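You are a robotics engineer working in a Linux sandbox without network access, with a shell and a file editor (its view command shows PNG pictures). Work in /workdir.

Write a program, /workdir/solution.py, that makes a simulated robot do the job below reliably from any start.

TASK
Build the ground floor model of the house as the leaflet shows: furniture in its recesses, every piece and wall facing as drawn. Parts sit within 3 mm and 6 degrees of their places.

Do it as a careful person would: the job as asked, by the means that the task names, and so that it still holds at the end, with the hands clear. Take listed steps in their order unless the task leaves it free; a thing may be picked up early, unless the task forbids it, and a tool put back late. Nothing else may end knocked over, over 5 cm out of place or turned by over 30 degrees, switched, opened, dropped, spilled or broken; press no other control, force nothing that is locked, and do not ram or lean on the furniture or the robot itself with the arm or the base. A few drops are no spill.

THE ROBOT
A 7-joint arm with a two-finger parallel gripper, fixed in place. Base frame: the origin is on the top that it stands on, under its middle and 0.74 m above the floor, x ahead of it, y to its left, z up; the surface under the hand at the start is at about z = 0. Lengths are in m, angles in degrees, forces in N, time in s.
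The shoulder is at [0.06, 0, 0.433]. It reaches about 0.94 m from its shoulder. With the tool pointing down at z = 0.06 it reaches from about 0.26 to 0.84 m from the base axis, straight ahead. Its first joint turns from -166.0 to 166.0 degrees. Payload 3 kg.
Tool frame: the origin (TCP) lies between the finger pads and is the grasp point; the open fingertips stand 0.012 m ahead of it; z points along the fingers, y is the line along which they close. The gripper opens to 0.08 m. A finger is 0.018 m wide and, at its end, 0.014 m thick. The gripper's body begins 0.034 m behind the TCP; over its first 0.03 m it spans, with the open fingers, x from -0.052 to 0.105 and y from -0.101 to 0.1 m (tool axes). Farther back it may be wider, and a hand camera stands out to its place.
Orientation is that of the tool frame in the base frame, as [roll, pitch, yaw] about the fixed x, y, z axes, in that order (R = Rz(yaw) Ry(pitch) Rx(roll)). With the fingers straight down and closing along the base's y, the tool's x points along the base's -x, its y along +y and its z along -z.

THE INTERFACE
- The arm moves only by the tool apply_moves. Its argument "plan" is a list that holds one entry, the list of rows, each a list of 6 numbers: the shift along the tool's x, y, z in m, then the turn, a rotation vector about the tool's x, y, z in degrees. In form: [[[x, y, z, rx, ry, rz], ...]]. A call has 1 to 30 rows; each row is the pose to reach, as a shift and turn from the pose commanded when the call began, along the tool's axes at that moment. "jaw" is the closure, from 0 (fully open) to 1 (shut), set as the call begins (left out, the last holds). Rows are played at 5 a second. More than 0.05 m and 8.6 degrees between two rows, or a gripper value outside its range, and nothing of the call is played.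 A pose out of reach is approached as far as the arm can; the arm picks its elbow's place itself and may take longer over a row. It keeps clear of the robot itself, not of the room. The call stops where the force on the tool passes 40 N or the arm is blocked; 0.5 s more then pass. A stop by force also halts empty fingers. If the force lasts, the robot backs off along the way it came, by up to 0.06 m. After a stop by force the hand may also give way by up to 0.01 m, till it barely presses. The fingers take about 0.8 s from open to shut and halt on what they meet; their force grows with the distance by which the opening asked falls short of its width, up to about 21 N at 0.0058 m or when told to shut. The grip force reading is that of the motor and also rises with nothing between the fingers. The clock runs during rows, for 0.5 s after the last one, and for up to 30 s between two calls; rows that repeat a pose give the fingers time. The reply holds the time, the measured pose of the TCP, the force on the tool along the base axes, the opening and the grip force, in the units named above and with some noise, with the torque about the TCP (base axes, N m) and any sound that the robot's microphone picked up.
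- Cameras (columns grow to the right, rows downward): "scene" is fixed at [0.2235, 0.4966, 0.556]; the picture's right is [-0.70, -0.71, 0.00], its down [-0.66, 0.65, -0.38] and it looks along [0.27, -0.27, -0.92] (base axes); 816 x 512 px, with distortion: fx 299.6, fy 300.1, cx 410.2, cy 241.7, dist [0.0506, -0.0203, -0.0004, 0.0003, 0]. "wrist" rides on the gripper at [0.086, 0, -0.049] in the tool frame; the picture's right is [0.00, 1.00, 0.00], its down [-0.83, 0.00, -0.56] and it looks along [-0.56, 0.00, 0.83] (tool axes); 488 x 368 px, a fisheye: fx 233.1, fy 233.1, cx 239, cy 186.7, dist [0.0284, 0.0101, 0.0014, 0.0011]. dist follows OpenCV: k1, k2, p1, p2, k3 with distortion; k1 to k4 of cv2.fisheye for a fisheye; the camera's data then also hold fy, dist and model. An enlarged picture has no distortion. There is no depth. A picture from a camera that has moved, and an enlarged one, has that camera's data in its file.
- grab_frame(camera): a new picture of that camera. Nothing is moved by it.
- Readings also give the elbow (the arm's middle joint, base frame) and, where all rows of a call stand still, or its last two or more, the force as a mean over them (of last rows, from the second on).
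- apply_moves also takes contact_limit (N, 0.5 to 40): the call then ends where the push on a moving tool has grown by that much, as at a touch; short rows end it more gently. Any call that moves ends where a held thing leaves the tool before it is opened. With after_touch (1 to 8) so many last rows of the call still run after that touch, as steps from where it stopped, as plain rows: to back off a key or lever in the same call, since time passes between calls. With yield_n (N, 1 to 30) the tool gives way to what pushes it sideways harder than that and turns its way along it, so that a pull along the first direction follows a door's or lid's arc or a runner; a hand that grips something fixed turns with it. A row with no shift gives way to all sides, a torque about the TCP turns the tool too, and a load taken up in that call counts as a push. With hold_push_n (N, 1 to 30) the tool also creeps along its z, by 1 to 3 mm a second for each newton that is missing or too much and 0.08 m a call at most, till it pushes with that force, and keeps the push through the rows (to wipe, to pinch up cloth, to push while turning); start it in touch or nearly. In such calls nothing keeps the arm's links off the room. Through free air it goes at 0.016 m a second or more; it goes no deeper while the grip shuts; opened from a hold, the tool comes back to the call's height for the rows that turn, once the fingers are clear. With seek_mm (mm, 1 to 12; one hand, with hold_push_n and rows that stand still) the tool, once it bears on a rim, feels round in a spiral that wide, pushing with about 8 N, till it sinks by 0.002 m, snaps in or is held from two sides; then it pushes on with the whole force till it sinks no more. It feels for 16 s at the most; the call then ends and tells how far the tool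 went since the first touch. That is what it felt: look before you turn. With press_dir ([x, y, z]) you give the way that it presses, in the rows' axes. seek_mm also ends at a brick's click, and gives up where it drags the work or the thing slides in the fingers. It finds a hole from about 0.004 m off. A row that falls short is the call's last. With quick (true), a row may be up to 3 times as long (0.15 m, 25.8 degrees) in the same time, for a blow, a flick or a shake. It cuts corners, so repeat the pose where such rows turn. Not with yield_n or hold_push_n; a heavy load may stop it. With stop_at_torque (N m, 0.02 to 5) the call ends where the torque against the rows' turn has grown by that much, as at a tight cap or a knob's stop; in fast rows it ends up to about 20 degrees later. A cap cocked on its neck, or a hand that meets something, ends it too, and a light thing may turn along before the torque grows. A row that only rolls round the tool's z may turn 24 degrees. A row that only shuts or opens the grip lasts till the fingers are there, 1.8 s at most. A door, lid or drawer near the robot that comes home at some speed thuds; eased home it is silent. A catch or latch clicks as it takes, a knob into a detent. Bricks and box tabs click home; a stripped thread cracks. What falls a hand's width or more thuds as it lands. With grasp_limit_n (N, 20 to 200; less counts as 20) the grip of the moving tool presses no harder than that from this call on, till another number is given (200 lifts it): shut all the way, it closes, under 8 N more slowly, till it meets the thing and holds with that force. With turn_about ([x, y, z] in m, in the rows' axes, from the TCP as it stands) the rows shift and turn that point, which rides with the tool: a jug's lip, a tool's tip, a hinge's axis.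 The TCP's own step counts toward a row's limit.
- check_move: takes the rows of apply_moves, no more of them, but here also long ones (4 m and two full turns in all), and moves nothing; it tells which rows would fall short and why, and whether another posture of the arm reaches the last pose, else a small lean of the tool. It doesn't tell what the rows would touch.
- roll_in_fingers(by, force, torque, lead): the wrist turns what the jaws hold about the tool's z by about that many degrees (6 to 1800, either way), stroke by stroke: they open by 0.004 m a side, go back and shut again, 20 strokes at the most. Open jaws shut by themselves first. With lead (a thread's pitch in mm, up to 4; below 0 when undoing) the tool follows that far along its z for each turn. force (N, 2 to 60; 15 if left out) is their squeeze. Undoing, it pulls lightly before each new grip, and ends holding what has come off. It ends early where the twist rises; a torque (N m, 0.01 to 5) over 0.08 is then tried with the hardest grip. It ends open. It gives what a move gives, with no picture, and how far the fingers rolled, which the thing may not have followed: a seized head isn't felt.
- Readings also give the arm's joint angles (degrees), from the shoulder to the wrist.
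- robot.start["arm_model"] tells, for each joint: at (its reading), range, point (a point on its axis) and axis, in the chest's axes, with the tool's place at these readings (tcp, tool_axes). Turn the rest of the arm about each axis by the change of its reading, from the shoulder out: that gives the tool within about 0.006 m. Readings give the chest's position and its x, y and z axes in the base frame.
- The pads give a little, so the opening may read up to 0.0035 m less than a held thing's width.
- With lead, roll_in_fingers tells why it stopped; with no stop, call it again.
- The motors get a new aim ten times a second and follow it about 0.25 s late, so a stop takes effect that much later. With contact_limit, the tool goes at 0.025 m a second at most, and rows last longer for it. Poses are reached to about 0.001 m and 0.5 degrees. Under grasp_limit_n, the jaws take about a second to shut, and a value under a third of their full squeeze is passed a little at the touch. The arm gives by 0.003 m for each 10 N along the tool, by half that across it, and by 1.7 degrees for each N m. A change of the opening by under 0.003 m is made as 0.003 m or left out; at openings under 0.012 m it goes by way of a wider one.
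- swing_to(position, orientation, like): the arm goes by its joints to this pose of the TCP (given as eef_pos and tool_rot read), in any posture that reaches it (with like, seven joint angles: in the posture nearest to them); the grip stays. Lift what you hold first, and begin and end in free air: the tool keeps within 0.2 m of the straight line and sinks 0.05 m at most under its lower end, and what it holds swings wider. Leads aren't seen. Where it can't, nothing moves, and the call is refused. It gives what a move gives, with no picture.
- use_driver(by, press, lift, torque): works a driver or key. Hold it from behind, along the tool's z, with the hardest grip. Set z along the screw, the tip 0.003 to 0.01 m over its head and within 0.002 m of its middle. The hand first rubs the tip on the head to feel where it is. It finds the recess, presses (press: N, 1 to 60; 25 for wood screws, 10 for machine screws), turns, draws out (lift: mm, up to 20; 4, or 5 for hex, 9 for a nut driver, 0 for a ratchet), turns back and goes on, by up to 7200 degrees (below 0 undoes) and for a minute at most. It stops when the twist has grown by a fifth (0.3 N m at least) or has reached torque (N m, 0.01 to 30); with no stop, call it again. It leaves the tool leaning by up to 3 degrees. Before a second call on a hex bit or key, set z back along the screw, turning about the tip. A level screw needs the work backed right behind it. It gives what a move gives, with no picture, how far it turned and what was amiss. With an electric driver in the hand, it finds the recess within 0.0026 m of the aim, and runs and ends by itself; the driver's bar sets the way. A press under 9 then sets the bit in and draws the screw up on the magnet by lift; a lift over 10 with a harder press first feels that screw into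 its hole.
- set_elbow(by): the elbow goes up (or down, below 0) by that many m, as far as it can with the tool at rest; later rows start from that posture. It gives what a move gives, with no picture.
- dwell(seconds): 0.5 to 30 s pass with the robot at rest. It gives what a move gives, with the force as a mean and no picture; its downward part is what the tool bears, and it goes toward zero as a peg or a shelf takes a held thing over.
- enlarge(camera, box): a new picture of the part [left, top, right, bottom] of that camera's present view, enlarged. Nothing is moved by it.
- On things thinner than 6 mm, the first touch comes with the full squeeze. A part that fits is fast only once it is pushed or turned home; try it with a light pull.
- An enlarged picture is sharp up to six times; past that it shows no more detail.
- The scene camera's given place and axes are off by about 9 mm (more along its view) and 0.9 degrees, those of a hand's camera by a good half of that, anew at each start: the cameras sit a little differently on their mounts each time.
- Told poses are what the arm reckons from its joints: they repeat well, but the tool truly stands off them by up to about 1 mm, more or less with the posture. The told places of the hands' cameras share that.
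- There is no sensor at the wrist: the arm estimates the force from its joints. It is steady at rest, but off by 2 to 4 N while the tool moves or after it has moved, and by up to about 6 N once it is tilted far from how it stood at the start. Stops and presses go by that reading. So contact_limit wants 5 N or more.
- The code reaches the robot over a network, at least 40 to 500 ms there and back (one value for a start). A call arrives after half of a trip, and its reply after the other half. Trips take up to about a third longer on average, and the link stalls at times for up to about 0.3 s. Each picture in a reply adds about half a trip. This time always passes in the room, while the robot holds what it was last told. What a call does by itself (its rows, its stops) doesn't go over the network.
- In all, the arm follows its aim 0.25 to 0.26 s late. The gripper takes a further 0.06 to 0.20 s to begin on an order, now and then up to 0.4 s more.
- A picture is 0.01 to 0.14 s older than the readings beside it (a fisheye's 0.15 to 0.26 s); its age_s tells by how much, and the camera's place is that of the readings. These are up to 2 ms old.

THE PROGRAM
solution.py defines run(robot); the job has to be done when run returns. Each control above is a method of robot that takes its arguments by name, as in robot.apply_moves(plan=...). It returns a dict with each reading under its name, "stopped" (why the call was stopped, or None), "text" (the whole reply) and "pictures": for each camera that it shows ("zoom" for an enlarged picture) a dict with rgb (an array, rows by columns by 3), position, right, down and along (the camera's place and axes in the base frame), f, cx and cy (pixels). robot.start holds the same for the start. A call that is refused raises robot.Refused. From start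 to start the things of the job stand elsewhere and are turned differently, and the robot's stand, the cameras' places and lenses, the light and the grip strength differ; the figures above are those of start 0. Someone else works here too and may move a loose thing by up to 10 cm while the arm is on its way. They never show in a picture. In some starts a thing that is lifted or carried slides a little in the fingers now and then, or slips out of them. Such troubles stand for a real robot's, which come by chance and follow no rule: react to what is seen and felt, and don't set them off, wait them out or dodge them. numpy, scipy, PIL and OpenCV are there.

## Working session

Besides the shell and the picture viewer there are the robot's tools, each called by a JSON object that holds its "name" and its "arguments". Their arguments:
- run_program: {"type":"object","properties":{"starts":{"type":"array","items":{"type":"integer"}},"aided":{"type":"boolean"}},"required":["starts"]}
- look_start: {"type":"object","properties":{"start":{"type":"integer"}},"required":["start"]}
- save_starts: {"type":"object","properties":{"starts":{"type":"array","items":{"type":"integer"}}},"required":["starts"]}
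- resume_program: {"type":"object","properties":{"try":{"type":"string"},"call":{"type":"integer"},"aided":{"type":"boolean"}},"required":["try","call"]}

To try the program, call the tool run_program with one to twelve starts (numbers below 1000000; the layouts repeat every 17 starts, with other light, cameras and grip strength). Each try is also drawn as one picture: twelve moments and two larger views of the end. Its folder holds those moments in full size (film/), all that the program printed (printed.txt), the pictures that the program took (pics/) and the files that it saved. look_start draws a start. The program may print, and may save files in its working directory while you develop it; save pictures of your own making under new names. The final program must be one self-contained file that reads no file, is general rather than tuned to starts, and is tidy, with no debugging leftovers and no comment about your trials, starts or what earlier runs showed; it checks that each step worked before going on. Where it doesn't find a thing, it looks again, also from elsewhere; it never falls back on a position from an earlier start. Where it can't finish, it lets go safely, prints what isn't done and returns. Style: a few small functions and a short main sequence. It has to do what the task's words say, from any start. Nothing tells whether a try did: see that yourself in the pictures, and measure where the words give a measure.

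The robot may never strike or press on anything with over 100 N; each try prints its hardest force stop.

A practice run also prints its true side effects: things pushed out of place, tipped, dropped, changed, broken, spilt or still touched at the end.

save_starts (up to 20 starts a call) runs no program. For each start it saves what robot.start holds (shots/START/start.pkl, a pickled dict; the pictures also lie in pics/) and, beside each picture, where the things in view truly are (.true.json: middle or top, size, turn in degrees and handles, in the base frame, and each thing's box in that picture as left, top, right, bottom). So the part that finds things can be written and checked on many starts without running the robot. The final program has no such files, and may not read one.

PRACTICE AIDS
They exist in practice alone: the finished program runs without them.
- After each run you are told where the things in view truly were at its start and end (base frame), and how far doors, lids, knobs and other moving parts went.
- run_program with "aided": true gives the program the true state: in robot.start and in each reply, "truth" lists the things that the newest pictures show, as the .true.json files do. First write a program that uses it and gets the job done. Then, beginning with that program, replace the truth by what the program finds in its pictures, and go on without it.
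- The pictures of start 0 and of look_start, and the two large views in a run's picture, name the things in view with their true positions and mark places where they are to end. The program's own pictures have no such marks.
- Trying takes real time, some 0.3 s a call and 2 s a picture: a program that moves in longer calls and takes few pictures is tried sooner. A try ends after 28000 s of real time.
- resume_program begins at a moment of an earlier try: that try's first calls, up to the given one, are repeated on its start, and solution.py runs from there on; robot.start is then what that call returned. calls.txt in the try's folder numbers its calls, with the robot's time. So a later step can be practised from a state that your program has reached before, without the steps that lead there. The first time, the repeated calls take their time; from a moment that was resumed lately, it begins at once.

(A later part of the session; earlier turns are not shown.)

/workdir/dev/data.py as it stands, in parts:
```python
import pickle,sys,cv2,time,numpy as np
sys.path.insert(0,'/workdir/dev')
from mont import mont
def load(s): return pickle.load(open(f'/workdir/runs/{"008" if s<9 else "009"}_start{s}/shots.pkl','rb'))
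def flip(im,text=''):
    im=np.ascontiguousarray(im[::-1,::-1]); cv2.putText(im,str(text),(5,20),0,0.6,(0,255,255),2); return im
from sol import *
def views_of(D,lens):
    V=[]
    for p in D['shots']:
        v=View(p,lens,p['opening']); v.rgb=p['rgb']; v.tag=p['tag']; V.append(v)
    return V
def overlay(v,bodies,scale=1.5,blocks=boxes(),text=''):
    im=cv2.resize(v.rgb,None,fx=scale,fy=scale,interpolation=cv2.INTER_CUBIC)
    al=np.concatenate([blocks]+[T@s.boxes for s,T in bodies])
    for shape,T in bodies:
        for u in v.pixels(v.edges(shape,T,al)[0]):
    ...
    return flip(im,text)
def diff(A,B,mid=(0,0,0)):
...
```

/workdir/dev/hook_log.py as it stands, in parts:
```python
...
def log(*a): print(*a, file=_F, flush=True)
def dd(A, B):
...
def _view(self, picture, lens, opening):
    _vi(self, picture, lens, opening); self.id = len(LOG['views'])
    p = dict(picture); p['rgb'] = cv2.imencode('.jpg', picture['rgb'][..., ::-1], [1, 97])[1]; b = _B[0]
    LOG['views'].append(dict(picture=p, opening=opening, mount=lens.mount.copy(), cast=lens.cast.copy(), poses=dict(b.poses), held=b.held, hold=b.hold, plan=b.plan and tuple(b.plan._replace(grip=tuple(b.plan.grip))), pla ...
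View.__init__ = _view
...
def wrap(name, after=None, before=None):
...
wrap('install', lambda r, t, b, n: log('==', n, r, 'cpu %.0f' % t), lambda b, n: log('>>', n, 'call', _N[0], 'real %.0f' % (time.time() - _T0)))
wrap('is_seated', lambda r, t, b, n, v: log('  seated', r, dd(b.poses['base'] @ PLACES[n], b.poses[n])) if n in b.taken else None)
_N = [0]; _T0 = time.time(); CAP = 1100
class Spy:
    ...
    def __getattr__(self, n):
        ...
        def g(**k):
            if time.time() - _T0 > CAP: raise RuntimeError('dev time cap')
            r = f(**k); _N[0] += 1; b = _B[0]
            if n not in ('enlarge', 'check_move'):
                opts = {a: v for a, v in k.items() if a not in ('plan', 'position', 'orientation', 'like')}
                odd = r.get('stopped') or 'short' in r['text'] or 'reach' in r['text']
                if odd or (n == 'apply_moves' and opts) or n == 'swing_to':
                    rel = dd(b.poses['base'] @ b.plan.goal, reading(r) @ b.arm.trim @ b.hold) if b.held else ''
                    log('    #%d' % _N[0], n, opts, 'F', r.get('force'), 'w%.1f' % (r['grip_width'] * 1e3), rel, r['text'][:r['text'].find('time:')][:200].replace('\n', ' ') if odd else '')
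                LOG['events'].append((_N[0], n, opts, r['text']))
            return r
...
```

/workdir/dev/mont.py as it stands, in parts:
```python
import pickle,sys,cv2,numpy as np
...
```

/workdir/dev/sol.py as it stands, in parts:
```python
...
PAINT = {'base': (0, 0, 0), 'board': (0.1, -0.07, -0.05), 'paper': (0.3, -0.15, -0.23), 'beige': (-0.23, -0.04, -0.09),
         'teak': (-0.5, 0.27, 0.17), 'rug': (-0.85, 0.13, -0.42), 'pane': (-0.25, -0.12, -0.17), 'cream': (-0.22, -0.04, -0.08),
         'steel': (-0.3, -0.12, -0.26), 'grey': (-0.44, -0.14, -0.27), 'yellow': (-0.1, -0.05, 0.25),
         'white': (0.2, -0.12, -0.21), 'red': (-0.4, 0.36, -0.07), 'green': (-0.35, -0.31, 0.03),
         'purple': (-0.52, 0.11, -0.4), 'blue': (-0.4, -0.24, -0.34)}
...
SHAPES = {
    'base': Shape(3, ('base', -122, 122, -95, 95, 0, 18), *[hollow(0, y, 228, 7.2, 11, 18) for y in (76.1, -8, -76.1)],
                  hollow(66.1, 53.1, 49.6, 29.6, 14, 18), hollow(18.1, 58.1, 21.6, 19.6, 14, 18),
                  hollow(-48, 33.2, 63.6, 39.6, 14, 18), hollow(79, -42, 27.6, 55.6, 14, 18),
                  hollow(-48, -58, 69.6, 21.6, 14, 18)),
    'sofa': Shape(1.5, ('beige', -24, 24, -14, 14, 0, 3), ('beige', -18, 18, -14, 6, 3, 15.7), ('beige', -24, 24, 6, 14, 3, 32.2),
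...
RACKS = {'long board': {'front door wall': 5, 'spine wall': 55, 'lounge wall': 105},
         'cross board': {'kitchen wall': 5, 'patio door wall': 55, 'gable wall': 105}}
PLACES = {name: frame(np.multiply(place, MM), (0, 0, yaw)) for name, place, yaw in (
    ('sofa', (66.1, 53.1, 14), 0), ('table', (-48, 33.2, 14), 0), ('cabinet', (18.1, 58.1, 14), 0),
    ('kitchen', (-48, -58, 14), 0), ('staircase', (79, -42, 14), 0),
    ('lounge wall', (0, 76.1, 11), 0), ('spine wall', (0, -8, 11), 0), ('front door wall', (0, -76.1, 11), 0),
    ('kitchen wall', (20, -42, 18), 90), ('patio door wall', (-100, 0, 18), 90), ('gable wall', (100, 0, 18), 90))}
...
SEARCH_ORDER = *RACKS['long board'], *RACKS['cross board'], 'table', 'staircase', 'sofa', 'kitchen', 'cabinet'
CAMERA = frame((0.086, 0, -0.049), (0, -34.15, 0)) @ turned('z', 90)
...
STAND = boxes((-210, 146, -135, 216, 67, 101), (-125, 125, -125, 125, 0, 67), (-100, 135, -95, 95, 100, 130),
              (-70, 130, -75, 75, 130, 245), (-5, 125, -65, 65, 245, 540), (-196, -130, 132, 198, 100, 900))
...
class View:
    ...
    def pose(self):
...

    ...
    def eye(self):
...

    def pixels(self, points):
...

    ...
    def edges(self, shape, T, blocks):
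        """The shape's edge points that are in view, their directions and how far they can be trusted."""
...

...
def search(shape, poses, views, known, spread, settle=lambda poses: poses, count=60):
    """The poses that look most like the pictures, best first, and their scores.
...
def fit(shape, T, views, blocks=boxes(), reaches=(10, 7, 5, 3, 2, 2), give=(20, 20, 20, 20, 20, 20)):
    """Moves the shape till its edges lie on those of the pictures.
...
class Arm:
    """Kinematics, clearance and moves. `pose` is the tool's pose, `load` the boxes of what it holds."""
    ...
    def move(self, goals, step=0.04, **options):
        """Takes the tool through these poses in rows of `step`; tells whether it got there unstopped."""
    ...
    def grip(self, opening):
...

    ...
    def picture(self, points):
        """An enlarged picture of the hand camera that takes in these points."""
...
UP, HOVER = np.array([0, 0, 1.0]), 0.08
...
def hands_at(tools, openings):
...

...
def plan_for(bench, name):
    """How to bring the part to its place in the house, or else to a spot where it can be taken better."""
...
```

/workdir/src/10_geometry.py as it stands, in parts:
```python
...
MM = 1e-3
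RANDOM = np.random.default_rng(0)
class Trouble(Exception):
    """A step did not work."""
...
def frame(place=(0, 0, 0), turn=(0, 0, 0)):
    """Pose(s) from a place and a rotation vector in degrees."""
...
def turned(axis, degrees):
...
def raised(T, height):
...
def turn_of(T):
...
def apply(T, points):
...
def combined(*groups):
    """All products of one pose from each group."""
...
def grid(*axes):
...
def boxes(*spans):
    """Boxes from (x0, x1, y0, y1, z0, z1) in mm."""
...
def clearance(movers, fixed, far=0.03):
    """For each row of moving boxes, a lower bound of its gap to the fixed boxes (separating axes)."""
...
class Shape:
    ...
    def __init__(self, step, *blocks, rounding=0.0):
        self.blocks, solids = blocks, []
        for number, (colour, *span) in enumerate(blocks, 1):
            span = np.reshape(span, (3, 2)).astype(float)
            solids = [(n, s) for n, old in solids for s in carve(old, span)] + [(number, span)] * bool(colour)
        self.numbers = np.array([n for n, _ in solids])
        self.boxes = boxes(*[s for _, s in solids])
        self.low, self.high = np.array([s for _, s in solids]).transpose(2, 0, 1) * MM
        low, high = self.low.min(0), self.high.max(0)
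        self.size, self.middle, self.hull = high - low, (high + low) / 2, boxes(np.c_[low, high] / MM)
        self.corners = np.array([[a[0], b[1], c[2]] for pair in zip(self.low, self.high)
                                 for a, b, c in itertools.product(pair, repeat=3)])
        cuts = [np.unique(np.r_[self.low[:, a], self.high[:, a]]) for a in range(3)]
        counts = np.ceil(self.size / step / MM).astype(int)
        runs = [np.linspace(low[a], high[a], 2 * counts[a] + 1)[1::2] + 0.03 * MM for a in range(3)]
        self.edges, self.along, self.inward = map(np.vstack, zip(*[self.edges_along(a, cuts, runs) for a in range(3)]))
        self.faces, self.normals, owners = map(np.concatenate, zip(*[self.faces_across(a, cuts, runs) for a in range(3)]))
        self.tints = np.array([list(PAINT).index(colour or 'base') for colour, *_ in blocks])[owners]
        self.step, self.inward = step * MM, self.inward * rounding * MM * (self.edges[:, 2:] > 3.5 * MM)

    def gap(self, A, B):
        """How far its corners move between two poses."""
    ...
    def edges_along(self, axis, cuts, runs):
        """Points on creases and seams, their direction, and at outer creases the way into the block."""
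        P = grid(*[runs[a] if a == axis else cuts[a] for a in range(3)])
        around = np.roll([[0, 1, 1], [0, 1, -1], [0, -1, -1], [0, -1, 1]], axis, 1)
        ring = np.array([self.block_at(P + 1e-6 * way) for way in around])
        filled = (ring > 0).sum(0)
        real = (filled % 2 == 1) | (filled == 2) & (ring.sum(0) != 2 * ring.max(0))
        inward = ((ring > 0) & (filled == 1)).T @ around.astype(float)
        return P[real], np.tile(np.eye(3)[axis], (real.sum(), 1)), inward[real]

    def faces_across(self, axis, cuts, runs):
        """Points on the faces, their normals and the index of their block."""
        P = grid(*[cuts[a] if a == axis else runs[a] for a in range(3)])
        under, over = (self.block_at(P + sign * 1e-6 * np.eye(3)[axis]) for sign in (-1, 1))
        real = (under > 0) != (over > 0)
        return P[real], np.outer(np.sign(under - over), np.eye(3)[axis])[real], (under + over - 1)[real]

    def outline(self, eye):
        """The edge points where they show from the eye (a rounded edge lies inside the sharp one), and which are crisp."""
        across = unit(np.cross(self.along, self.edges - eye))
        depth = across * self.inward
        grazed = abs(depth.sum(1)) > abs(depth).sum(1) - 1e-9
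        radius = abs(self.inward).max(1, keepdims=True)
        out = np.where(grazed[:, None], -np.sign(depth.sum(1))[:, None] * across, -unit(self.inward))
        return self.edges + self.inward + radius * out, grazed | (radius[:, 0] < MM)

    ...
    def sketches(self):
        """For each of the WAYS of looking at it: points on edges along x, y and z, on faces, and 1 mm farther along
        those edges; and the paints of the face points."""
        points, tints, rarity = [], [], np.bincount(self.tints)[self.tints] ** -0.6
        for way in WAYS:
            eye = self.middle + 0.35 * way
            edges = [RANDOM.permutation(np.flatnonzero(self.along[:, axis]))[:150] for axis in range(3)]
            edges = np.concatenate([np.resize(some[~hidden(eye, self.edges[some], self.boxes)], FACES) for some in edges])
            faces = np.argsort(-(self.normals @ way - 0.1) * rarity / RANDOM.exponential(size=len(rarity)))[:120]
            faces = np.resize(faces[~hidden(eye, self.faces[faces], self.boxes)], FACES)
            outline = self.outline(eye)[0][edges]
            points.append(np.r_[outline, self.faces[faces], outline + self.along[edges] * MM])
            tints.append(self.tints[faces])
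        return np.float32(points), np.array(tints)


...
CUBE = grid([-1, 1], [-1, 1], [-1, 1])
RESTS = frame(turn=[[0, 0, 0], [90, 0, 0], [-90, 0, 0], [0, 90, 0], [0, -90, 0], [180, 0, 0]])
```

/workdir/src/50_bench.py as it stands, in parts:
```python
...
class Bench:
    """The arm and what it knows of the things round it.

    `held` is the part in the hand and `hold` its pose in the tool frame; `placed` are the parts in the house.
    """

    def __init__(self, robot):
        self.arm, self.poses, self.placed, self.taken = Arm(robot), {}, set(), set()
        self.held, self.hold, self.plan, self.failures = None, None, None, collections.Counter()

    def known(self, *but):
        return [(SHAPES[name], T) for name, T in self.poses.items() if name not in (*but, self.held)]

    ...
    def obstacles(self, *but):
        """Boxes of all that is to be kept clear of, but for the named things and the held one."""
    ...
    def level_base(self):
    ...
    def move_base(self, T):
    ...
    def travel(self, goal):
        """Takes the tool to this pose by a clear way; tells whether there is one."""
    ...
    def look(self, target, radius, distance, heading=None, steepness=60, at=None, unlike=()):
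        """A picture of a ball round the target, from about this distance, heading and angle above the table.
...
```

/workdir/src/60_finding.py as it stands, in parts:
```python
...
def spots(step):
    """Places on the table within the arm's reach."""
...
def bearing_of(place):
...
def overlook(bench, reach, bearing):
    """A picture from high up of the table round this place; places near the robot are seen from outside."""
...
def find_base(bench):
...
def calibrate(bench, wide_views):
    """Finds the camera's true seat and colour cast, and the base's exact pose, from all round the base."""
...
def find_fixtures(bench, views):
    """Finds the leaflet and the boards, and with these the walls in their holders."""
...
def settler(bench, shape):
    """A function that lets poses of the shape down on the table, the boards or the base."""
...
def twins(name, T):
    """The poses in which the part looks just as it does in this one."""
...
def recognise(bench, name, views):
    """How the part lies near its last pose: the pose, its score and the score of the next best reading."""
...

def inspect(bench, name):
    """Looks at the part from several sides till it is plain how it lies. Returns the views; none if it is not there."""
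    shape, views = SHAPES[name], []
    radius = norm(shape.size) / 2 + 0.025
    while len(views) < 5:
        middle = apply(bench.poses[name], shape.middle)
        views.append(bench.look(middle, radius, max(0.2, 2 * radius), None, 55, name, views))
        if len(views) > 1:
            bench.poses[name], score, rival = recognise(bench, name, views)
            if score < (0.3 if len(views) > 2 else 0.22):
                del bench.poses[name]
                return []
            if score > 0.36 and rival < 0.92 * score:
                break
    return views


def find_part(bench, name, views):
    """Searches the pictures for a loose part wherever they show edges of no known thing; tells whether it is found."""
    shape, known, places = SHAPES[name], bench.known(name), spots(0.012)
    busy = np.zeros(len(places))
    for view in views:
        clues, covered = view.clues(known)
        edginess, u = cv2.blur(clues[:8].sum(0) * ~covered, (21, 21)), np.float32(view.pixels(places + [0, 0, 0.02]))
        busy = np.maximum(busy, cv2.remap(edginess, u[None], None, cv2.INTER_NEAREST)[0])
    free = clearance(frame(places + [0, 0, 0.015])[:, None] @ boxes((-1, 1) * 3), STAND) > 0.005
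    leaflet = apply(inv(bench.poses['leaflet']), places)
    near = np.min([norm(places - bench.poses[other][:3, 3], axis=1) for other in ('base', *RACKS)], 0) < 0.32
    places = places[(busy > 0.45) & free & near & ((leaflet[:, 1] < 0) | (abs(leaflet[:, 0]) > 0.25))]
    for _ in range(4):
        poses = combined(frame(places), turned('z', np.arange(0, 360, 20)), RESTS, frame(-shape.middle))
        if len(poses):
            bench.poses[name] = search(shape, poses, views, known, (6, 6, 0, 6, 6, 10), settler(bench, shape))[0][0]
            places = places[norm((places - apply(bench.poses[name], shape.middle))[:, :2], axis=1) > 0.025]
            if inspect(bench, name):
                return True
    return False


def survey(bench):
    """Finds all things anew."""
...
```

```bash
cd /workdir && cat dev/replay.py; grep -v swing_to runs/011_start10/log.txt | cut -c1-170 | sed -n 1,75p
```

```text
import sys,re,glob; sys.path.insert(0,'/workdir/dev')
from data import *
import sol
class Rb: pass
class Run:
    def __init__(s,name):
        s.dir=sorted(glob.glob(f'/workdir/runs/{name}*'))[-1]; s.L=pickle.load(open(s.dir+'/log.pkl','rb')); s.V=s.L['views']; s.text=open(s.dir+'/log.txt').read()
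        s.start=int(s.dir.split('start')[1].split('_')[0])
    def lens(s,k):
        L=Lens(); L.mount=s.V[k]['mount']; L.cast=s.V[k]['cast']; return L
    def view(s,k,lens=None):
        e=s.V[k]; p=dict(e['picture']); p['rgb']=np.ascontiguousarray(cv2.imdecode(p['rgb'],1)[...,::-1]); v=View(p,lens or s.lens(k),e['opening']); v.rgb=p['rgb']; v.id=k; return v
    def bench(s,k):
        r=Rb(); r.start=pickle.load(open(f'/workdir/shots/{s.start%17}/start.pkl','rb')); B=Bench(r); e=s.V[k]
        B.poses=dict(e['poses']); B.held=e['held']; B.hold=e['hold']; B.placed=set(e['placed']); B.arm.lens=s.lens(k); B.arm.opening=e['opening']
        p=e['picture']; T=frame(p['position']); T[:3,:3]=np.c_[p['right'],p['down'],p['along']]; B.arm.pose=T@inv(CAMERA)
        if e['plan']: B.plan=Plan(*e['plan']); B.plan=B.plan._replace(grip=Grip(*B.plan.grip))
        return B
    def show(s,ids,cols=4,size=370,names=None,out='/workdir/pics/a.png',after=1):
        ims=[]
        for k in ids:
            v=s.view(k); e=s.V[min(k+after,len(s.V)-1)]; P=dict(e['poses']); h=s.V[k]['held']
            if h and e['held']==h: P[h]=v.told@inv(CAMERA)@e['hold']
            ims.append(cv2.resize(overlay(v,[(SHAPES[n],T) for n,T in P.items() if names is None or n in names],1.5,text=f"{k} {s.V[k]['why']}"),(size,size),interpolation=cv2.INTER_AREA))
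        ims+=[ims[0]*0]*(-len(ims)%cols)
        cv2.imwrite(out,np.vstack([np.hstack(ims[i:i+cols]) for i in range(0,len(ims),cols)])[...,::-1])
  large base (array([455.7, 332.2,  -2. ]), np.float64(-179.0))
  large leaflet (array([496.6, 477.5,   1.9]), np.float64(5.9))
  large rack (array([143.1, 291.9,   0.8]), np.float64(-0.1))
  large rack (array([740.6, 307.7,  -3.6]), np.float64(0.6))
  mount [-8.4  2.6 -0.3 -0.  -0.9 -0.1] cast [4.65 0.31 0.4 ] base [ 465.6  318.4    0.1   -0.    -0.1 -179.1]
  large leaflet (array([510.4, 467.3,   2.8]), np.float64(5.9))
  large rack (array([126.6, 290.3,   1.1]), np.float64(-0.3))
  large rack (array([752.8, 296.6,   1.7]), np.float64(0.3))
  recognise table [12, 13] 0.55 0.03 [231.4 244.7  23.7] yaw -36.0 tilt 0.4
  recognise staircase [14, 15] 0.29 0.29 [-165.9  302.5   13. ] yaw -179.9 tilt 131.3
  recognise staircase [14, 15, 16] 0.23 0.23 [-173.2  293.9   25.9] yaw 179.9 tilt 178.5
  recognise staircase [17, 18] 0.42 0.40 [-166.5  343.8   20.5] yaw 180.0 tilt 137.1
  recognise staircase [17, 18, 19] 0.28 0.27 [-177.3  338.1   18.1] yaw 179.9 tilt 149.7
  recognise staircase [20, 21] 0.32 0.31 [-166.6  267.4   27.5] yaw -179.9 tilt 91.4
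  recognise staircase [20, 21, 22] 0.28 0.26 [-173.2  265.5   12.2] yaw 180.0 tilt 145.9
  recognise staircase [23, 24] 0.17 0.16 [-176.   415.1    8.1] yaw -179.9 tilt 136.6
  recognise sofa [25, 26] 0.22 0.17 [ 78.  207.7  36. ] yaw 158.4 tilt 54.9
  recognise sofa [25, 26, 27] 0.17 0.17 [ 76.9 207.2  35.6] yaw 156.3 tilt 55.7
  recognise sofa [28, 29] 0.38 0.36 [ 57.2 195.7  24.6] yaw 0.6 tilt 170.2
  recognise sofa [28, 29, 30] 0.38 0.33 [ 57.1 195.8  24.7] yaw 0.5 tilt 170.4
  recognise kitchen [31, 32] 0.42 0.34 [316.4 121.   17.3] yaw -103.3 tilt 1.2
  recognise cabinet [33, 34] 0.62 0.37 [727.3 253.4  37.8] yaw -143.4 tilt 0.3
  recognise staircase [42, 43] 0.46 0.44 [-171.1  357.8   21.6] yaw -0.2 tilt 138.5
  recognise staircase [42, 43, 44] 0.25 0.24 [-171.2  357.8   21.5] yaw -0.2 tilt 138.6
  recognise staircase [45, 46] 0.44 0.43 [-166.1  176.7   31.5] yaw -179.9 tilt 85.0
  recognise staircase [45, 46, 47] 0.40 0.39 [-167.9  152.    22.3] yaw 180.0 tilt 91.4
  recognise staircase [45, 46, 47, 48] 0.40 0.40 [-165.   174.4   36.3] yaw -179.9 tilt 87.2
  recognise staircase [45, 46, 47, 48, 49] 0.40 0.40 [-166.   166.    31.3] yaw -180.0 tilt 101.5
>> sofa call 177
  recognise sofa [50, 51] 0.25 0.25 [ 40.1 203.1  30.9] yaw 155.9 tilt 56.4
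  recognise sofa [50, 51, 52] 0.26 0.22 [ 58.5 202.   30.3] yaw -180.0 tilt 51.7
  large base (array([465.8, 318.9,  -0.4]), np.float64(-179.0))
  large leaflet (array([510.2, 466.4,   3.8]), np.float64(6.0))
  large rack (array([125.9, 290.1,   1.3]), np.float64(-0.2))
  large rack (array([753.1, 296.7,   1.4]), np.float64(0.3))
  mount [-8.3  2.5 -0.3 -0.1 -0.9 -0.1] cast [4.74 0.3  0.4 ] base [ 465.7  318.5   -0.     0.    -0.1 -179. ]
  large leaflet (array([510.1, 466.6,   3.9]), np.float64(6.0))
  large rack (array([126.1, 290. ,   1. ]), np.float64(-0.2))
  large rack (array([753.3, 296.9,   1.3]), np.float64(0.2))
  recognise table [65, 66] 0.59 0.03 [231.  244.8  23.2] yaw 144.1 tilt 0.2
  recognise staircase [67, 68] 0.29 0.29 [-160.7  289.    29.8] yaw 0.0 tilt 157.1
  recognise staircase [67, 68, 69] 0.28 0.27 [-172.7  291.4   27. ] yaw 0.1 tilt 91.8
  recognise staircase [70, 71] 0.32 0.31 [-167.2  248.3   26.6] yaw -179.9 tilt 91.4
  recognise staircase [70, 71, 72] 0.26 0.21 [-164.7  226.3   37.4] yaw -180.0 tilt 62.2
  recognise staircase [73, 74] 0.30 0.26 [-177.4  368.5   28.1] yaw 0.1 tilt 176.5
  recognise staircase [73, 74, 75] 0.24 0.23 [-164.9  384.8   15.6] yaw 179.9 tilt 135.8
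  recognise staircase [76, 77] 0.22 0.21 [-176.2  203.3   33.3] yaw -178.5 tilt 40.6
  recognise sofa [78, 79] 0.49 0.47 [ 75.3 210.2  28.1] yaw -9.0 tilt 129.8
  recognise sofa [78, 79, 80] 0.28 0.27 [ 57.3 214.3  37.7] yaw 155.2 tilt 126.7
  recognise sofa [81, 82] 0.44 0.31 [718.2 127.1  17.4] yaw 85.3 tilt 0.3
  recognise kitchen [83, 84] 0.33 0.30 [ 62.4 207.5  30.3] yaw -173.2 tilt 129.6
  recognise kitchen [83, 84, 85] 0.41 0.22 [ 52.8 204.4  27.7] yaw 171.2 tilt 129.2
  recognise cabinet [86, 87] 0.59 0.34 [727.1 253.7  37.1] yaw -142.6 tilt 0.3
  recognise staircase [95, 96] 0.34 0.29 [-166.8  175.7   30.3] yaw -179.9 tilt 104.5
  recognise staircase [95, 96, 97] 0.35 0.33 [-166.7  172.5   30.8] yaw -179.9 tilt 104.4
  recognise staircase [95, 96, 97, 98] 0.32 0.31 [-166.3  169.3   31.2] yaw -179.8 tilt 107.1
  recognise staircase [95, 96, 97, 98, 99] 0.33 0.32 [-166.3  169.3   31.1] yaw -179.8 tilt 108.1
  recognise sofa [100, 101] 0.46 0.33 [718.  127.1  17.5] yaw 85.2 tilt 0.2
  plan sofa final c4.0 tilt 0 0 w48.0 o55.0 a212 [ 0.  0. 25.] in [-0. -0. 50.] up [ 0.  0. 50.] 1s
    #356 apply_moves {'jaw': 0.1875} F [0.1, 0.4, 0.6] w65.0  
    fit take sofa v [102] q 0.68 [-0.4  0.5  0.4 -0.6  0.  -0. ]
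    fit take sofa v [102, 100, 101] q 0.53 [ 0.   0.1 -0.4  0.  -0.3  0.1]
    #362 apply_moves {'contact_limit': 8} F [0.1, -0.7, 0.4] w65.0  
    #363 apply_moves {'jaw': 1.0} F [0.2, -0.8, 0.6] w47.7  
    fit sight sofa v [103] q 0.75 [-0.2  0.2  0.1 -0.2  0.   0. ]
    fit sight base v [103] q 0.69 [-0.4  0.5  0.  -0.   0.  -0.1]
    #369 apply_moves {'contact_limit': 7} F [0.5, -0.5, 0.4] w47.7 [-0.4 -0.7  8.5 -0.3  0.1  0.2] 
    fit sight sofa v [104] q 0.81 [-0.   0.7  0.4  0.8  0.   0. ]
    fit sight base v [104] q 0.62 [ 0.2  0.3  0.1 -0.  -0.   0.1]
    #371 apply_moves {'contact_limit': 7} F [1.5, -0.6, 0.9] w47.7 [-0.1  0.5  7.9  0.4 -0.4 -0.4] 
    fit sight sofa v [105] q 0.75 [-0.   0.3  0.2  0.4  0.1  0. ]
    fit sight base v [105] q 0.62 [-0.  -0.1  0.1 -0.  -0.   0. ]
    #373 apply_moves {'contact_limit': 7} F [1.0, -0.6, 0.8] w47.7 [ 0.1  0.1  8.  -0.2 -0.1  0.1] 
    fit sight sofa v [106] q 0.80 [ 0.  -0.2 -0.2 -0.1  0.   0. ]
    fit sight base v [106] q 0.63 [-0.  -0.2  0.1 -0.  -0.   0. ]
```

```bash
cd /workdir && cat dev/data.py | head -60; cat /tmp/r2.py; cat /tmp/p1.py; cat dev/par
```

```text
import pickle,sys,cv2,time,numpy as np
sys.path.insert(0,'/workdir/dev')
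from mont import mont
def load(s): return pickle.load(open(f'/workdir/runs/{"008" if s<9 else "009"}_start{s}/shots.pkl','rb'))
def flip(im,text=''):
    im=np.ascontiguousarray(im[::-1,::-1]); cv2.putText(im,str(text),(5,20),0,0.6,(0,255,255),2); return im
from sol import *
def views_of(D,lens):
    V=[]
    for p in D['shots']:
        v=View(p,lens,p['opening']); v.rgb=p['rgb']; v.tag=p['tag']; V.append(v)
    return V
def overlay(v,bodies,scale=1.5,blocks=boxes(),text=''):
    im=cv2.resize(v.rgb,None,fx=scale,fy=scale,interpolation=cv2.INTER_CUBIC)
    al=np.concatenate([blocks]+[T@s.boxes for s,T in bodies])
    for shape,T in bodies:
        for u in v.pixels(v.edges(shape,T,al)[0]):
            cv2.circle(im,tuple(((u+.5)*scale*16-8).astype(int)),12,(0,255,255),-1,cv2.LINE_AA,4)
    return flip(im,text)
def diff(A,B,mid=(0,0,0)):
    d=inv(A@frame(mid))@B@frame(mid); return np.r_[d[:3,3]*1000,turn_of(d)].round(2)
np.set_printoptions(suppress=True,linewidth=200,precision=3)
import sys; sys.path.insert(0,'/tmp')
from p1 import *
for s in map(int,sys.argv[1:]):
    D=load(s); B=bench_of(s); L=B.arm.lens; Q=pickle.load(open(f'dev/F{s}.pkl','rb')); L.mount=Q['mount']; L.cast=Q['cast']
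    V=[v for v in views_of(D,L) if v.tag=='survey']; out=[s]; t=time.time(); true={n:B.poses.pop(n) for n in SEARCH_ORDER[6:]}
    for n in SEARCH_ORDER[6:]:
        c=apply(true[n],SHAPES[n].middle); cnt=[0]
        def fake(b,name):
            cnt[0]+=1; ok=norm(apply(b.poses[n],SHAPES[n].middle)-c)<.02
            if not ok: out.append((apply(b.poses.pop(n),SHAPES[n].middle)[:2]*1e3).round())
            return ok
        sol.inspect=fake
        ok=find_part(B,n,V); out+=[n[:3],cnt[0] if ok else 'MISS','|']; B.poses[n]=true[n]
    print(*out,round(time.time()-t))
import sys; sys.path.insert(0,'/workdir/dev')
from data import *
import sol
class R: pass
def bench_of(s):
    r=R(); r.start=pickle.load(open(f'/workdir/shots/{s}/start.pkl','rb')); B=Bench(r)
    F=pickle.load(open(f'/workdir/dev/F{s}.pkl','rb'))['F']; Rr=pickle.load(open(f'/workdir/dev/R{s}.pkl','rb'))
    if s==13: F['long board']=load(s)['P']['long board']
    B.poses={**F,**Rr}
    for b in RACKS:
        for w,y in RACKS[b].items(): B.poses[w]=F[b]@frame((0,y*MM,.008))
    return B
def tilt(T): return round(np.degrees(np.arccos(np.clip(-T[2,2],-1,1))))
if __name__=='__main__':
  for s in map(int,sys.argv[1:]):
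    B=bench_of(s); out=[s]; t=time.time()
    for n in PLACES:
        for k in range(3):
            try: p=plan_for(B,n); g,goal,final=p.grip,p.goal,p.final
            except Trouble as e: out+=['|',n,'NONE']; B.poses[n]=B.poses['base']@PLACES[n]; break
            goal=B.poses['base']@goal
            out+=['|',n[:3]+('' if final else '*'),'%d/%d w%d a%d'%(tilt(B.poses[n]@g.pose),tilt(goal@g.pose),round(g.width*1e3),g.area*1e6),'%d,%d c%d'%(*(g.pose[[0,2],3]*1e3).round(),p.cost)+' skew'*int(g.opening-g.width>.0071)+' up%d'%np.degrees(np.arccos(p.way_up[2]/.05))*int(p.way_up[2]<.0499)]
            B.poses[n]=goal
            if final: break
    print(*out,round(time.time()-t))
#!/bin/bash
export OMP_NUM_THREADS=1 OPENBLAS_NUM_THREADS=1
(python3 "$@" 0 1 2 3 4 5 6 7 8 > /tmp/o1 2>&1 &  python3 "$@" 9 10 11 12 13 14 15 16 > /tmp/o2 2>&1; wait); cat /tmp/o1 /tmp/o2
```

```bash
cd /workdir && python3 - <<'E'
import re
def sub(f,a,b,n=1):
    s=open(f).read(); assert s.count(a)>=1,(f,a); open(f,'w').write(s.replace(a,b) if n==0 else s.replace(a,b,n))
f='src/10_geometry.py'
sub(f,"""        self.edges, self.along, self.inward = map(np.vstack, zip(*[self.edges_along(a, cuts, runs) for a in range(3)]))
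        self.faces, self.normals, owners = map(np.concatenate, zip(*[self.faces_across(a, cuts, runs) for a in range(3)]))
        self.tints = np.array([list(PAINT).index(colour or 'base') for colour, *_ in blocks])[owners]
        self.step, self.inward = step * MM, self.inward * rounding * MM * (self.edges[:, 2:] > 3.5 * MM)
""","""        self.paints = np.array([-1] + [list(PAINT).index(colour or 'base') for colour, *_ in blocks])
        self.edges, self.along, inward, seams = map(np.concatenate, zip(*[self.edges_along(a, cuts, runs) for a in range(3)]))
        self.faces, self.normals, self.tints = map(np.concatenate, zip(*[self.faces_across(a, cuts, runs) for a in range(3)]))
        self.step, self.inward = step * MM, inward * rounding * MM * (self.edges[:, 2:] > 3.5 * MM)
        self.faint = seams & (rounding < 1)
""")
sub(f,'''"""Points on creases and seams, their direction, and at outer creases the way into the block."""''','''"""Points on creases and seams, their direction, at outer creases the way into the block, and which are
        mere seams between blocks of one paint."""''')
sub(f,"""        return P[real], np.tile(np.eye(3)[axis], (real.sum(), 1)), inward[real]""","""        seam = (self.paints[ring] == self.paints[ring].max(0)).sum(0) == 2
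        return P[real], np.tile(np.eye(3)[axis], (real.sum(), 1)), inward[real], (seam & (filled == 2))[real]""")
sub(f,"their normals and the index of their block","their normals and their paints")
sub(f,"(under + over - 1)[real]","self.paints[(under + over)[real]]")
sub(f,"grazed | (radius[:, 0] < MM)","(grazed | (radius[:, 0] < MM)) & ~self.faint")
sub(f,"np.flatnonzero(self.along[:, axis])","np.flatnonzero(self.along[:, axis] * ~self.faint)")

f='src/60_finding.py'
s=open(f).read()
s=s[:s.index('def inspect(')]+'''def inspect(bench, name):
    """Looks at the part from several sides till it is plain how it lies; tells whether it is there at all."""
    shape, views = SHAPES[name], []
    radius = norm(shape.size) / 2 + 0.025
    for least, enough in ((0, 1), (0.15, 0.36), (0.2, 0.25), (0.2, 0.25), (0.2, 0.2)):
        views.append(bench.look(apply(bench.poses[name], shape.middle), radius, max(0.2, 2 * radius), None, 55, name, views))
        if least:
            bench.poses[name], score, rival = recognise(bench, name, views)
            if score < least:
                bench.forget(name)
                return False
            if score > enough and rival < 0.92 * score:
                break
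    bench.views[name] = views
    return True


def find_part(bench, name, views, places):
    """Searches those of the places where the pictures show edges of no known thing; tells whether the part is found."""
    shape, known, busy = SHAPES[name], bench.known(name), np.zeros(len(places))
    for view in views:
        clues, covered = view.clues(known)
        edginess, u = cv2.blur(clues[:8].sum(0) * ~covered, (21, 21)), np.float32(view.pixels(places + [0, 0, 0.02]))
        busy = np.maximum(busy, cv2.remap(edginess, u[None], None, cv2.INTER_NEAREST)[0])
    free = clearance(frame(places + [0, 0, 0.015])[:, None] @ boxes((-1, 1) * 3), STAND) > 0.005
    leaflet = apply(inv(bench.poses['leaflet']), places)
    places = places[(busy > 0.45) & free & ((leaflet[:, 1] < 0) | (abs(leaflet[:, 0]) > 0.25))]
    for _ in range(3):
        poses = combined(frame(places), turned('z', np.arange(0, 360, 20)), RESTS, frame(-shape.middle))
        if len(poses):
            bench.poses[name] = search(shape, poses, views, known, (6, 6, 0, 6, 6, 10), settler(bench, shape))[0][0]
            places = places[norm((places - apply(bench.poses[name], shape.middle))[:, :2], axis=1) > 0.025]
            if inspect(bench, name):
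                return True
    return False


def round_the_kit(bench, margin):
    """Places within this margin of the base and the boards."""
    places = spots(0.012)
    outside = [abs(apply(inv(bench.poses[name]), places)) - SHAPES[name].size / 2 for name in ('base', *RACKS)]
    return places[np.max(outside, 2).min(0) < margin]


def find_again(bench, name, place):
    """Searches round the place where the part was; tells whether it is found."""
    views, places = [], spots(0.012)
    for _ in range(2):
        views.append(bench.look(place, 0.17, 0.36, None, 65, unlike=views))
    return find_part(bench, name, views, places[norm((places - place)[:, :2], axis=1) < 0.15])


def survey(bench):
    """Finds the base, the fixtures and the parts that are not accounted for."""
    find_base(bench)
    bearing = bearing_of(bench.poses['base'][:3, 3])
    stations = (0.45, 10), (0.67, -30), (0.67, 0), (0.67, 30), (0.3, 55), (0.3, 0), (0.3, -55)
    views = [overlook(bench, reach, bearing + turn) for reach, turn in stations]
    find_fixtures(bench, views)
    calibrate(bench, views)
    find_fixtures(bench, views)
    missing = [name for name in SEARCH_ORDER if name not in bench.poses]
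    for margin, stations in ((0.13, ()), (0.25, ((0.55, 45), (0.5, 20), (0.5, -20), (0.55, -45), (0.3, -25), (0.3, 25), (0.3, 85)))):
        views += [overlook(bench, reach, bearing + turn) for reach, turn in stations if missing]
        missing = [name for name in missing if not find_part(bench, name, views, round_the_kit(bench, margin))]
'''
open(f,'w').write(s)

f='src/50_bench.py'
sub(f,"""    `held` is the part in the hand and `hold` its pose in the tool frame; `placed` are the parts in the house.
""","""    `held` is the part in the hand and `hold` its pose in the tool frame; `placed` are the parts in the house;
    `views` are close pictures of parts that have not been touched since.
""")
sub(f,"""self.placed, self.taken = Arm(robot), {}, set(), set()
""","""self.views, self.placed, self.taken = Arm(robot), {}, {}, set(), set()
""")
sub(f,"""    def known(self, *but):""","""    def forget(self, name):
        self.poses.pop(name, None)
        self.views.pop(name, None)
        self.placed.discard(name)

    def known(self, *but):""")
E
cat > src/80_placing.py <<'E'


# ---------------------------------------------------------------- taking and placing

def check_hold(bench):
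    if bench.arm.opening < bench.plan.grip.width - 0.0045:
        raise Trouble('it is not between the fingers')


def close_up(bench, name, *poses):
    """A picture, from where the hand is, of the part in these poses."""
    shape = SHAPES[name]
    return bench.arm.picture(apply(np.array(poses) @ shape.hull[0], CUBE * (1 + 0.03 / shape.size)).reshape(-1, 3))


def take(bench, name):
    """Grips the part as planned and lifts it clear."""
    arm, shape, plan, T, views = bench.arm, SHAPES[name], bench.plan, bench.poses[name], bench.views.pop(name)
    openings = np.minimum(plan.grip.opening + np.array([0.01, 0.005, 0]), 0.08)
    gaps = clearance(hands_at(np.array([T @ plan.grip.pose] * 3), openings), bench.obstacles(name), 0.004)
    arm.grip(openings[gaps.argmax()])
    if not bench.travel(frame(plan.way_in) @ T @ plan.grip.pose):
        raise Trouble('there is no way to it')
    view, blocks = close_up(bench, name, T), bench.blocks(name)
    seen, quality = fit(shape, T, [view], blocks, (14, 10, 7, 5, 3, 2), (2, 2, 2, 2, 2, 2))
    if quality < 0.25 or shape.gap(T, seen) > 0.006:
        raise Trouble('it has moved')
    bench.poses[name] = T = fit(shape, T, [view, *views], blocks, (7, 5, 3, 2), (1, 1, 1, 1, 1, 1))[0]
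    if not arm.move(T @ plan.grip.pose, step=0.005, contact_limit=8):
        raise Trouble('the hand met something')
    off = inv(T @ plan.grip.pose) @ arm.pose
    arm.grip(0)
    bench.taken.add(name)
    bench.placed.discard(name)
    check_hold(bench)
    bench.held, bench.hold = name, inv(plan.grip.pose @ frame(off[:3, 3] * [1, 0, 1], turn_of(off) * [0, 1, 0]))
    if not arm.move([raised(arm.pose, 0.011 if 'wall' in name else 0.003), frame(plan.way_up) @ arm.pose], step=0.008):
        raise Trouble('it did not come free')


def sight(bench):
    """Measures, in one picture, how the part sits in the fingers and where the base is."""
    arm, name, shape = bench.arm, bench.held, SHAPES[bench.held]
    check_hold(bench)
    view, blocks = close_up(bench, name, arm.pose @ bench.hold, bench.poses['base'] @ bench.plan.goal), bench.blocks(name)
    give = np.r_[1, 1, 1, np.where(abs(bench.hold[1, :3]) > 0.7, 1, 0.3)]
    T, quality = fit(shape, arm.pose @ bench.hold, [view], blocks, (14, 10, 7, 5, 3, 2, 2), give)
    if quality < 0.45:
        slides = combined(frame(grid([-0.005, 0, 0.005], [0], [0, 0.005, 0.01])), turned('y', np.arange(-24, 25, 8)))
        T, quality = max((fit(shape, G, [view], blocks, (14, 10, 7, 5, 3, 2, 2), 3 * give) for G in arm.pose @ slides @ bench.hold),
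                         key=lambda found: found[1])
    if quality < 0.25:
        raise Trouble('it has slid in the fingers')
    bench.hold = inv(arm.pose) @ T
    T, quality = fit(SHAPES['base'], bench.level_base(), [view], bench.blocks('base'), (10, 7, 5, 3, 2, 2), (3, 3, 0.1, 0.02, 0.02, 1))
    if quality < 0.2:
        find_base(bench)
        raise Trouble('the base has moved')
    bench.move_base(T)


def over_goal(bench, height, lean=0):
    """The tool's pose that has the held part this high over its goal, with one end lowered by this angle."""
    return raised(bench.poses['base'] @ bench.plan.goal @ turned('y', lean), height) @ inv(bench.hold)


def steer(bench, goal, point):
    """Comes down to this pose, again if need be, till that point of the held part is right over its mark."""
    arm, tip = bench.arm, apply(bench.hold, point)
    if not arm.move(raised(goal, 0.002), step=0.005, contact_limit=7):
        raise Trouble('it met something on the way down')
    for allowed in (0.3, 0.35, 0.4, 0.5):
        way = frame(apply(goal, tip) - apply(arm.pose, tip))
        arm.move([raised(way @ arm.pose, 0.003), way @ arm.pose])
        if norm((apply(goal, tip) - apply(arm.pose, tip))[:2]) < allowed * MM:
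            return


def insert(bench):
    """Lowers the held part till it is seated. A long wall goes in end first, so that its groove guides the rest."""
    arm, name = bench.arm, bench.held
    depth = 0.018 - PLACES[name][2, 3] or 0.028
    end = np.sign((inv(bench.hold) @ CAMERA)[0, 3]) * (name in RACKS['long board'])
    lean, foot, dip = 1.5 * end, np.array([0.113 * end, 0, 0]), 0.003 * abs(end)
    sight(bench)
    for attempt in range(5):
        if not arm.move(over_goal(bench, depth + dip + 0.005, lean), step=0.005, contact_limit=7):
            raise Trouble('it met something on the way down')
        sight(bench)
        aside = frame(RANDOM.uniform(-0.3, 0.3, 3) * [1, 1, 0] * min(attempt, 2) * MM)
        steer(bench, aside @ over_goal(bench, depth + dip + 0.002, lean), foot)
        low = raised(arm.pose, over_goal(bench, dip + 0.001, lean)[2, 3] - arm.pose[2, 3])
        arm.move([low, raised(low @ bench.hold @ turned('y', -lean), -dip - 0.002) @ inv(bench.hold)], step=0.0015, contact_limit=6)
        if arm.pose[2, 3] < over_goal(bench, 0.002)[2, 3]:
            return
        arm.move(raised(arm.pose, 0.008), step=0.004)
    raise Trouble('it does not go in')


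def put(bench):
    """Brings the held part into its place, or sets it on the table, and lets go."""
    arm = bench.arm
    if not bench.travel(over_goal(bench, HOVER)):
        raise Trouble('there is no way to its place')
    check_hold(bench)
    if bench.plan.final:
        insert(bench)
    else:
        arm.move(over_goal(bench, 0.012), step=0.005, contact_limit=7)
        arm.move(over_goal(bench, -0.005), step=0.0015, contact_limit=6)
    let_go(bench)


def let_go(bench):
    arm, name = bench.arm, bench.held
    bench.poses[name], bench.held = arm.pose @ bench.hold, None
    arm.grip(max(bench.plan.grip.opening, arm.opening + 0.007))
    arm.move([frame(bench.plan.way_out * share) @ arm.pose for share in (0.1, 0.2, 0.3, 0.4, 0.7, 1)])


def is_seated(bench, name, views):
    """Whether these pictures show the part in its place; if so, it counts as placed."""
    shape, T = SHAPES[name], bench.poses[name]
    if norm(T[:3, 3] - (bench.poses['base'] @ PLACES[name])[:3, 3]) > 0.02:
        return False
    base = fit(SHAPES['base'], bench.poses['base'], views, bench.blocks('base'), (7, 5, 3, 2, 2), (3, 3, 0.5, 0.1, 0.1, 1))[0]
    T, quality = fit(shape, T, views, bench.blocks(name), (10, 7, 5, 3, 2, 2), (2, 2, 2, 2, 2, 2))
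    off = inv(twins(name, base @ PLACES[name])) @ T
    if quality > 0.3 and ((norm(off[:, :3, 3], axis=1) < 0.002) & (norm(turn_of(off), axis=1) < 3)).any():
        bench.poses[name] = bench.poses['base'] @ PLACES[name]
        bench.placed.add(name)
    return name in bench.placed
E
cat > src/90_main.py <<'E'


# ---------------------------------------------------------------- the job

def locate(bench, name):
    """Makes sure that there are close pictures of the part, wherever it now is."""
    if name in bench.poses and name not in bench.views:
        place = apply(bench.poses[name], SHAPES[name].middle)
        if not inspect(bench, name) and (name in bench.taken or 'wall' not in name):
            find_again(bench, name, place)
    if name not in bench.views:
        survey(bench)
    if name not in bench.views and not (name in bench.poses and inspect(bench, name)):
        raise Trouble('it is not to be found')


def recover(bench):
    """Gets the hand clear after a step that did not work."""
    arm = bench.arm
    if bench.held and arm.opening < bench.plan.grip.width - 0.0045:
        bench.poses[bench.held] = settler(bench, SHAPES[bench.held])((arm.pose @ bench.hold)[None])[0]
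        bench.held = None
    if not bench.held:
        arm.grip(arm.opening + 0.008)
    if arm.pose[2, 3] < 0.12:
        arm.move(raised(arm.pose, 0.03) if bench.held else arm.pose @ frame((0, 0, -0.05)), step=0.008)


def install(bench, name):
    """Brings the part to its place and sees that it sits there."""
    while bench.failures[name] < 6:
        try:
            if not bench.held:
                locate(bench, name)
                if is_seated(bench, name, bench.views[name]):
                    return
                bench.plan = plan_for(bench, name)
                take(bench, name)
            put(bench)
            if bench.plan.final and is_seated(bench, name, [close_up(bench, name, bench.poses[name])]):
                return
            bench.failures[name] += 0.5
        except Trouble as why:
            print(f'{name}: {why}')
            bench.failures[name] += 1
            recover(bench)
    raise Trouble(f'the {name} could not be put in')


def run(robot):
    bench = Bench(robot)
    try:
        survey(bench)
        for name in PLACES:
            install(bench, name)
    except Trouble as why:
        print(f'Stopped: {why}')
    missing = [name for name in PLACES if name not in bench.placed]
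    print('Not in place: ' + ', '.join(missing) if missing else 'The ground floor is built.')
E
python3 - <<'E'
f='/workdir/dev/hook_log.py'; s=open(f).read()
s=s.replace("""wrap('is_seated', lambda r, t, b, n, v: log('  seated', r, dd(b.poses['base'] @ PLACES[n], b.poses[n])) if n in b.taken else None)""",
"""wrap('is_seated', lambda r, t, b, n, v: log('  seated', r) if n in b.taken else None)
wrap('steer', lambda r, t, b, g, p: log('    steer', dd(g @ b.hold @ frame(p), b.arm.pose @ b.hold @ frame(p))))
for _n in ('take', 'put', 'locate', 'survey'): wrap(_n)""")
s=s.replace("why=sys._getframe(2).f_code.co_name","why=sys._getframe(3).f_code.co_name")
s=s.replace("if odd or (n == 'apply_moves' and opts) or n == 'swing_to':","if odd or (n == 'apply_moves' and opts):")
s=s.replace("CAP = 1100","CAP = 1300")
open(f,'w').write(s)
E
./build log; sed -i 's/find_part(B,n,V)/find_part(B,n,V,round_the_kit(B,.13))/' /tmp/r2.py; dev/par /tmp/r2.py
```

```text
0 tab 1 | sta 1 | sof 1 | kit 1 | cab 1 | 20
1 tab 1 | sta 1 | sof 1 | kit 1 | cab 1 | 20
2 tab 1 | sta 1 | sof 1 | kit 1 | cab 1 | 20
3 tab 1 | sta 1 | sof 1 | kit 1 | cab 1 | 17
4 tab 1 | sta 1 | sof 1 | [ 57. 227.] kit 2 | cab 1 | 21
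5 tab 1 | sta 1 | sof 1 | kit 1 | cab 1 | 18
6 tab 1 | sta 1 | sof 1 | kit 1 | cab 1 | 30
7 tab 1 | sta 1 | sof 1 | kit 1 | cab 1 | 17
8 tab 1 | sta 1 | [119. 183.] sof 2 | kit 1 | cab 1 | 23
9 tab 1 | sta 1 | sof 1 | kit 1 | cab 1 | 21
10 tab 1 | sta 1 | sof 1 | kit 1 | cab 1 | 17
11 tab 1 | sta 1 | sof 1 | kit 1 | cab 1 | 18
12 tab 1 | [-166.  497.] sta 2 | sof 1 | kit 1 | cab 1 | 20
13 tab 1 | sta 1 | sof 1 | kit 1 | cab 1 | 19
14 tab 1 | sta 1 | sof 1 | kit 1 | cab 1 | 20
15 tab 1 | sta 1 | sof 1 | kit 1 | cab 1 | 18
16 tab 1 | sta 1 | sof 1 | [119. 341.] kit 2 | cab 1 | 23
```

{"name": "run_program", "arguments": {"starts": [10,3]}}

```text
start 10: the program ran to its end; ended at 605 s after 209 calls; force stops 0; side effects: house back is still touched; picture: runs/015_start10/film.png
truly, at the start (base frame, m): model base middle [0.467, 0.317, 0.009], turned -179.0 degrees; front door wall middle [0.127, 0.294, 0.04], turned 0.0 degrees; spine wall middle [0.127, 0.344, 0.04], turned 0.0 degrees; lounge wall middle [0.127, 0.394, 0.04], turned 0.0 degrees; kitchen wall middle [0.755, 0.3, 0.036], turned 0.0 degrees; patio door wall middle [0.755, 0.35, 0.036], turned 0.0 degrees; gable wall middle [0.755, 0.4, 0.036], turned 0.0 degrees; model table middle [0.232, 0.244, 0.023], turned 144.0 degrees; model kitchen middle [0.317, 0.12, 0.017], turned 77.0 degrees; model cabinet middle [0.728, 0.252, 0.037], turned -143.0 degrees; model sofa middle [0.719, 0.126, 0.017], turned 85.0 degrees; model staircase middle [0.783, 0.152, 0.031], turned 158.0 degrees; leaflet middle [0.502, 0.561, 0.133], turned 6.0 degrees; parts board middle [0.127, 0.289, 0.009], turned 0.0 degrees; parts board middle [0.755, 0.295, 0.009], turned 0.0 degrees
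truly, at the end (base frame, m): model base middle [0.467, 0.317, 0.009], turned -179.0 degrees; front door wall middle [0.127, 0.294, 0.04], turned 0.0 degrees; spine wall middle [0.127, 0.344, 0.04], turned 0.0 degrees; lounge wall middle [0.127, 0.395, 0.119], turned 0.0 degrees; kitchen wall middle [0.755, 0.3, 0.036], turned 0.0 degrees; patio door wall middle [0.755, 0.35, 0.036], turned 0.0 degrees; gable wall middle [0.755, 0.4, 0.036], turned 0.0 degrees; model table middle [0.516, 0.285, 0.029], turned -179.0 degrees; model kitchen middle [0.514, 0.376, 0.031], turned 1.0 degrees; model cabinet middle [0.45, 0.26, 0.043], turned -179.0 degrees; model sofa middle [0.401, 0.264, 0.031], turned -179.0 degrees; model staircase middle [0.387, 0.358, 0.04], turned -179.0 degrees; parts board middle [0.127, 0.289, 0.009], turned 0.0 degrees; leaflet middle [0.502, 0.561, 0.133], turned 6.0 degrees
table: there is no way to its place
lounge wall: there is no way to its place
lounge wall: there is no way to its place
lounge wall: there is no way to its place
lounge wall: there is no way to its place
lounge wall: there is no way to its place
lounge wall: there is no way to its place
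Stopped: the lounge wall could not be put in
Not in place: lounge wall, spine wall, front door wall, kitchen wall, patio door wall, gable wall

start 3: the program ran to its end; ended at 1112 s after 445 calls; force stops 0; side effects: house spine is still touched; picture: runs/015_start3/film.png
truly, at the start (base frame, m): model base middle [0.524, 0.083, 0.009], turned 49.0 degrees; front door wall middle [0.749, 0.317, 0.04], turned -126.0 degrees; spine wall middle [0.789, 0.287, 0.04], turned -126.0 degrees; lounge wall middle [0.83, 0.258, 0.04], turned -126.0 degrees; kitchen wall middle [0.31, -0.12, 0.036], turned -135.0 degrees; patio door wall middle [0.346, -0.156, 0.036], turned -135.0 degrees; gable wall middle [0.381, -0.191, 0.036], turned -135.0 degrees; model table middle [0.719, 0.412, 0.023], turned -126.0 degrees; model kitchen middle [0.608, 0.278, 0.025], turned 133.0 degrees; model cabinet middle [0.288, 0.084, 0.029], turned -148.0 degrees; model sofa middle [0.208, 0.107, 0.017], turned -174.0 degrees; model staircase middle [0.269, -0.033, 0.034], turned -50.0 degrees; parts board middle [0.745, 0.32, 0.009], turned -126.0 degrees; leaflet middle [0.741, -0.062, 0.133], turned -132.0 degrees
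truly, at the end (base frame, m): model base middle [0.524, 0.083, 0.009], turned 49.0 degrees; front door wall middle [0.749, 0.317, 0.04], turned -126.0 degrees; spine wall middle [0.531, 0.079, 0.112], turned 48.0 degrees; lounge wall middle [0.467, 0.133, 0.043], turned 49.0 degrees; kitchen wall middle [0.31, -0.12, 0.036], turned -135.0 degrees; patio door wall middle [0.346, -0.156, 0.036], turned -135.0 degrees; gable wall middle [0.381, -0.191, 0.036], turned -135.0 degrees; model table middle [0.467, 0.069, 0.029], turned 49.0 degrees; model kitchen middle [0.536, 0.009, 0.031], turned -131.0 degrees; model cabinet middle [0.492, 0.135, 0.043], turned 49.0 degrees; model sofa middle [0.528, 0.168, 0.031], turned 48.0 degrees; model staircase middle [0.607, 0.115, 0.04], turned 48.0 degrees; leaflet middle [0.741, -0.062, 0.133], turned -132.0 degrees; parts board middle [0.745, 0.32, 0.009], turned -126.0 degrees; parts board middle [0.307, -0.116, 0.009], turned -135.0 degrees
staircase: there is no way to its place
spine wall: it does not go in
spine wall: it does not go in
spine wall: it does not go in
spine wall: it does not go in
spine wall: there is no way to its place
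spine wall: there is no way to its place
Stopped: the spine wall could not be put in
Not in place: spine wall, front door wall, kitchen wall, patio door wall, gable wall
```

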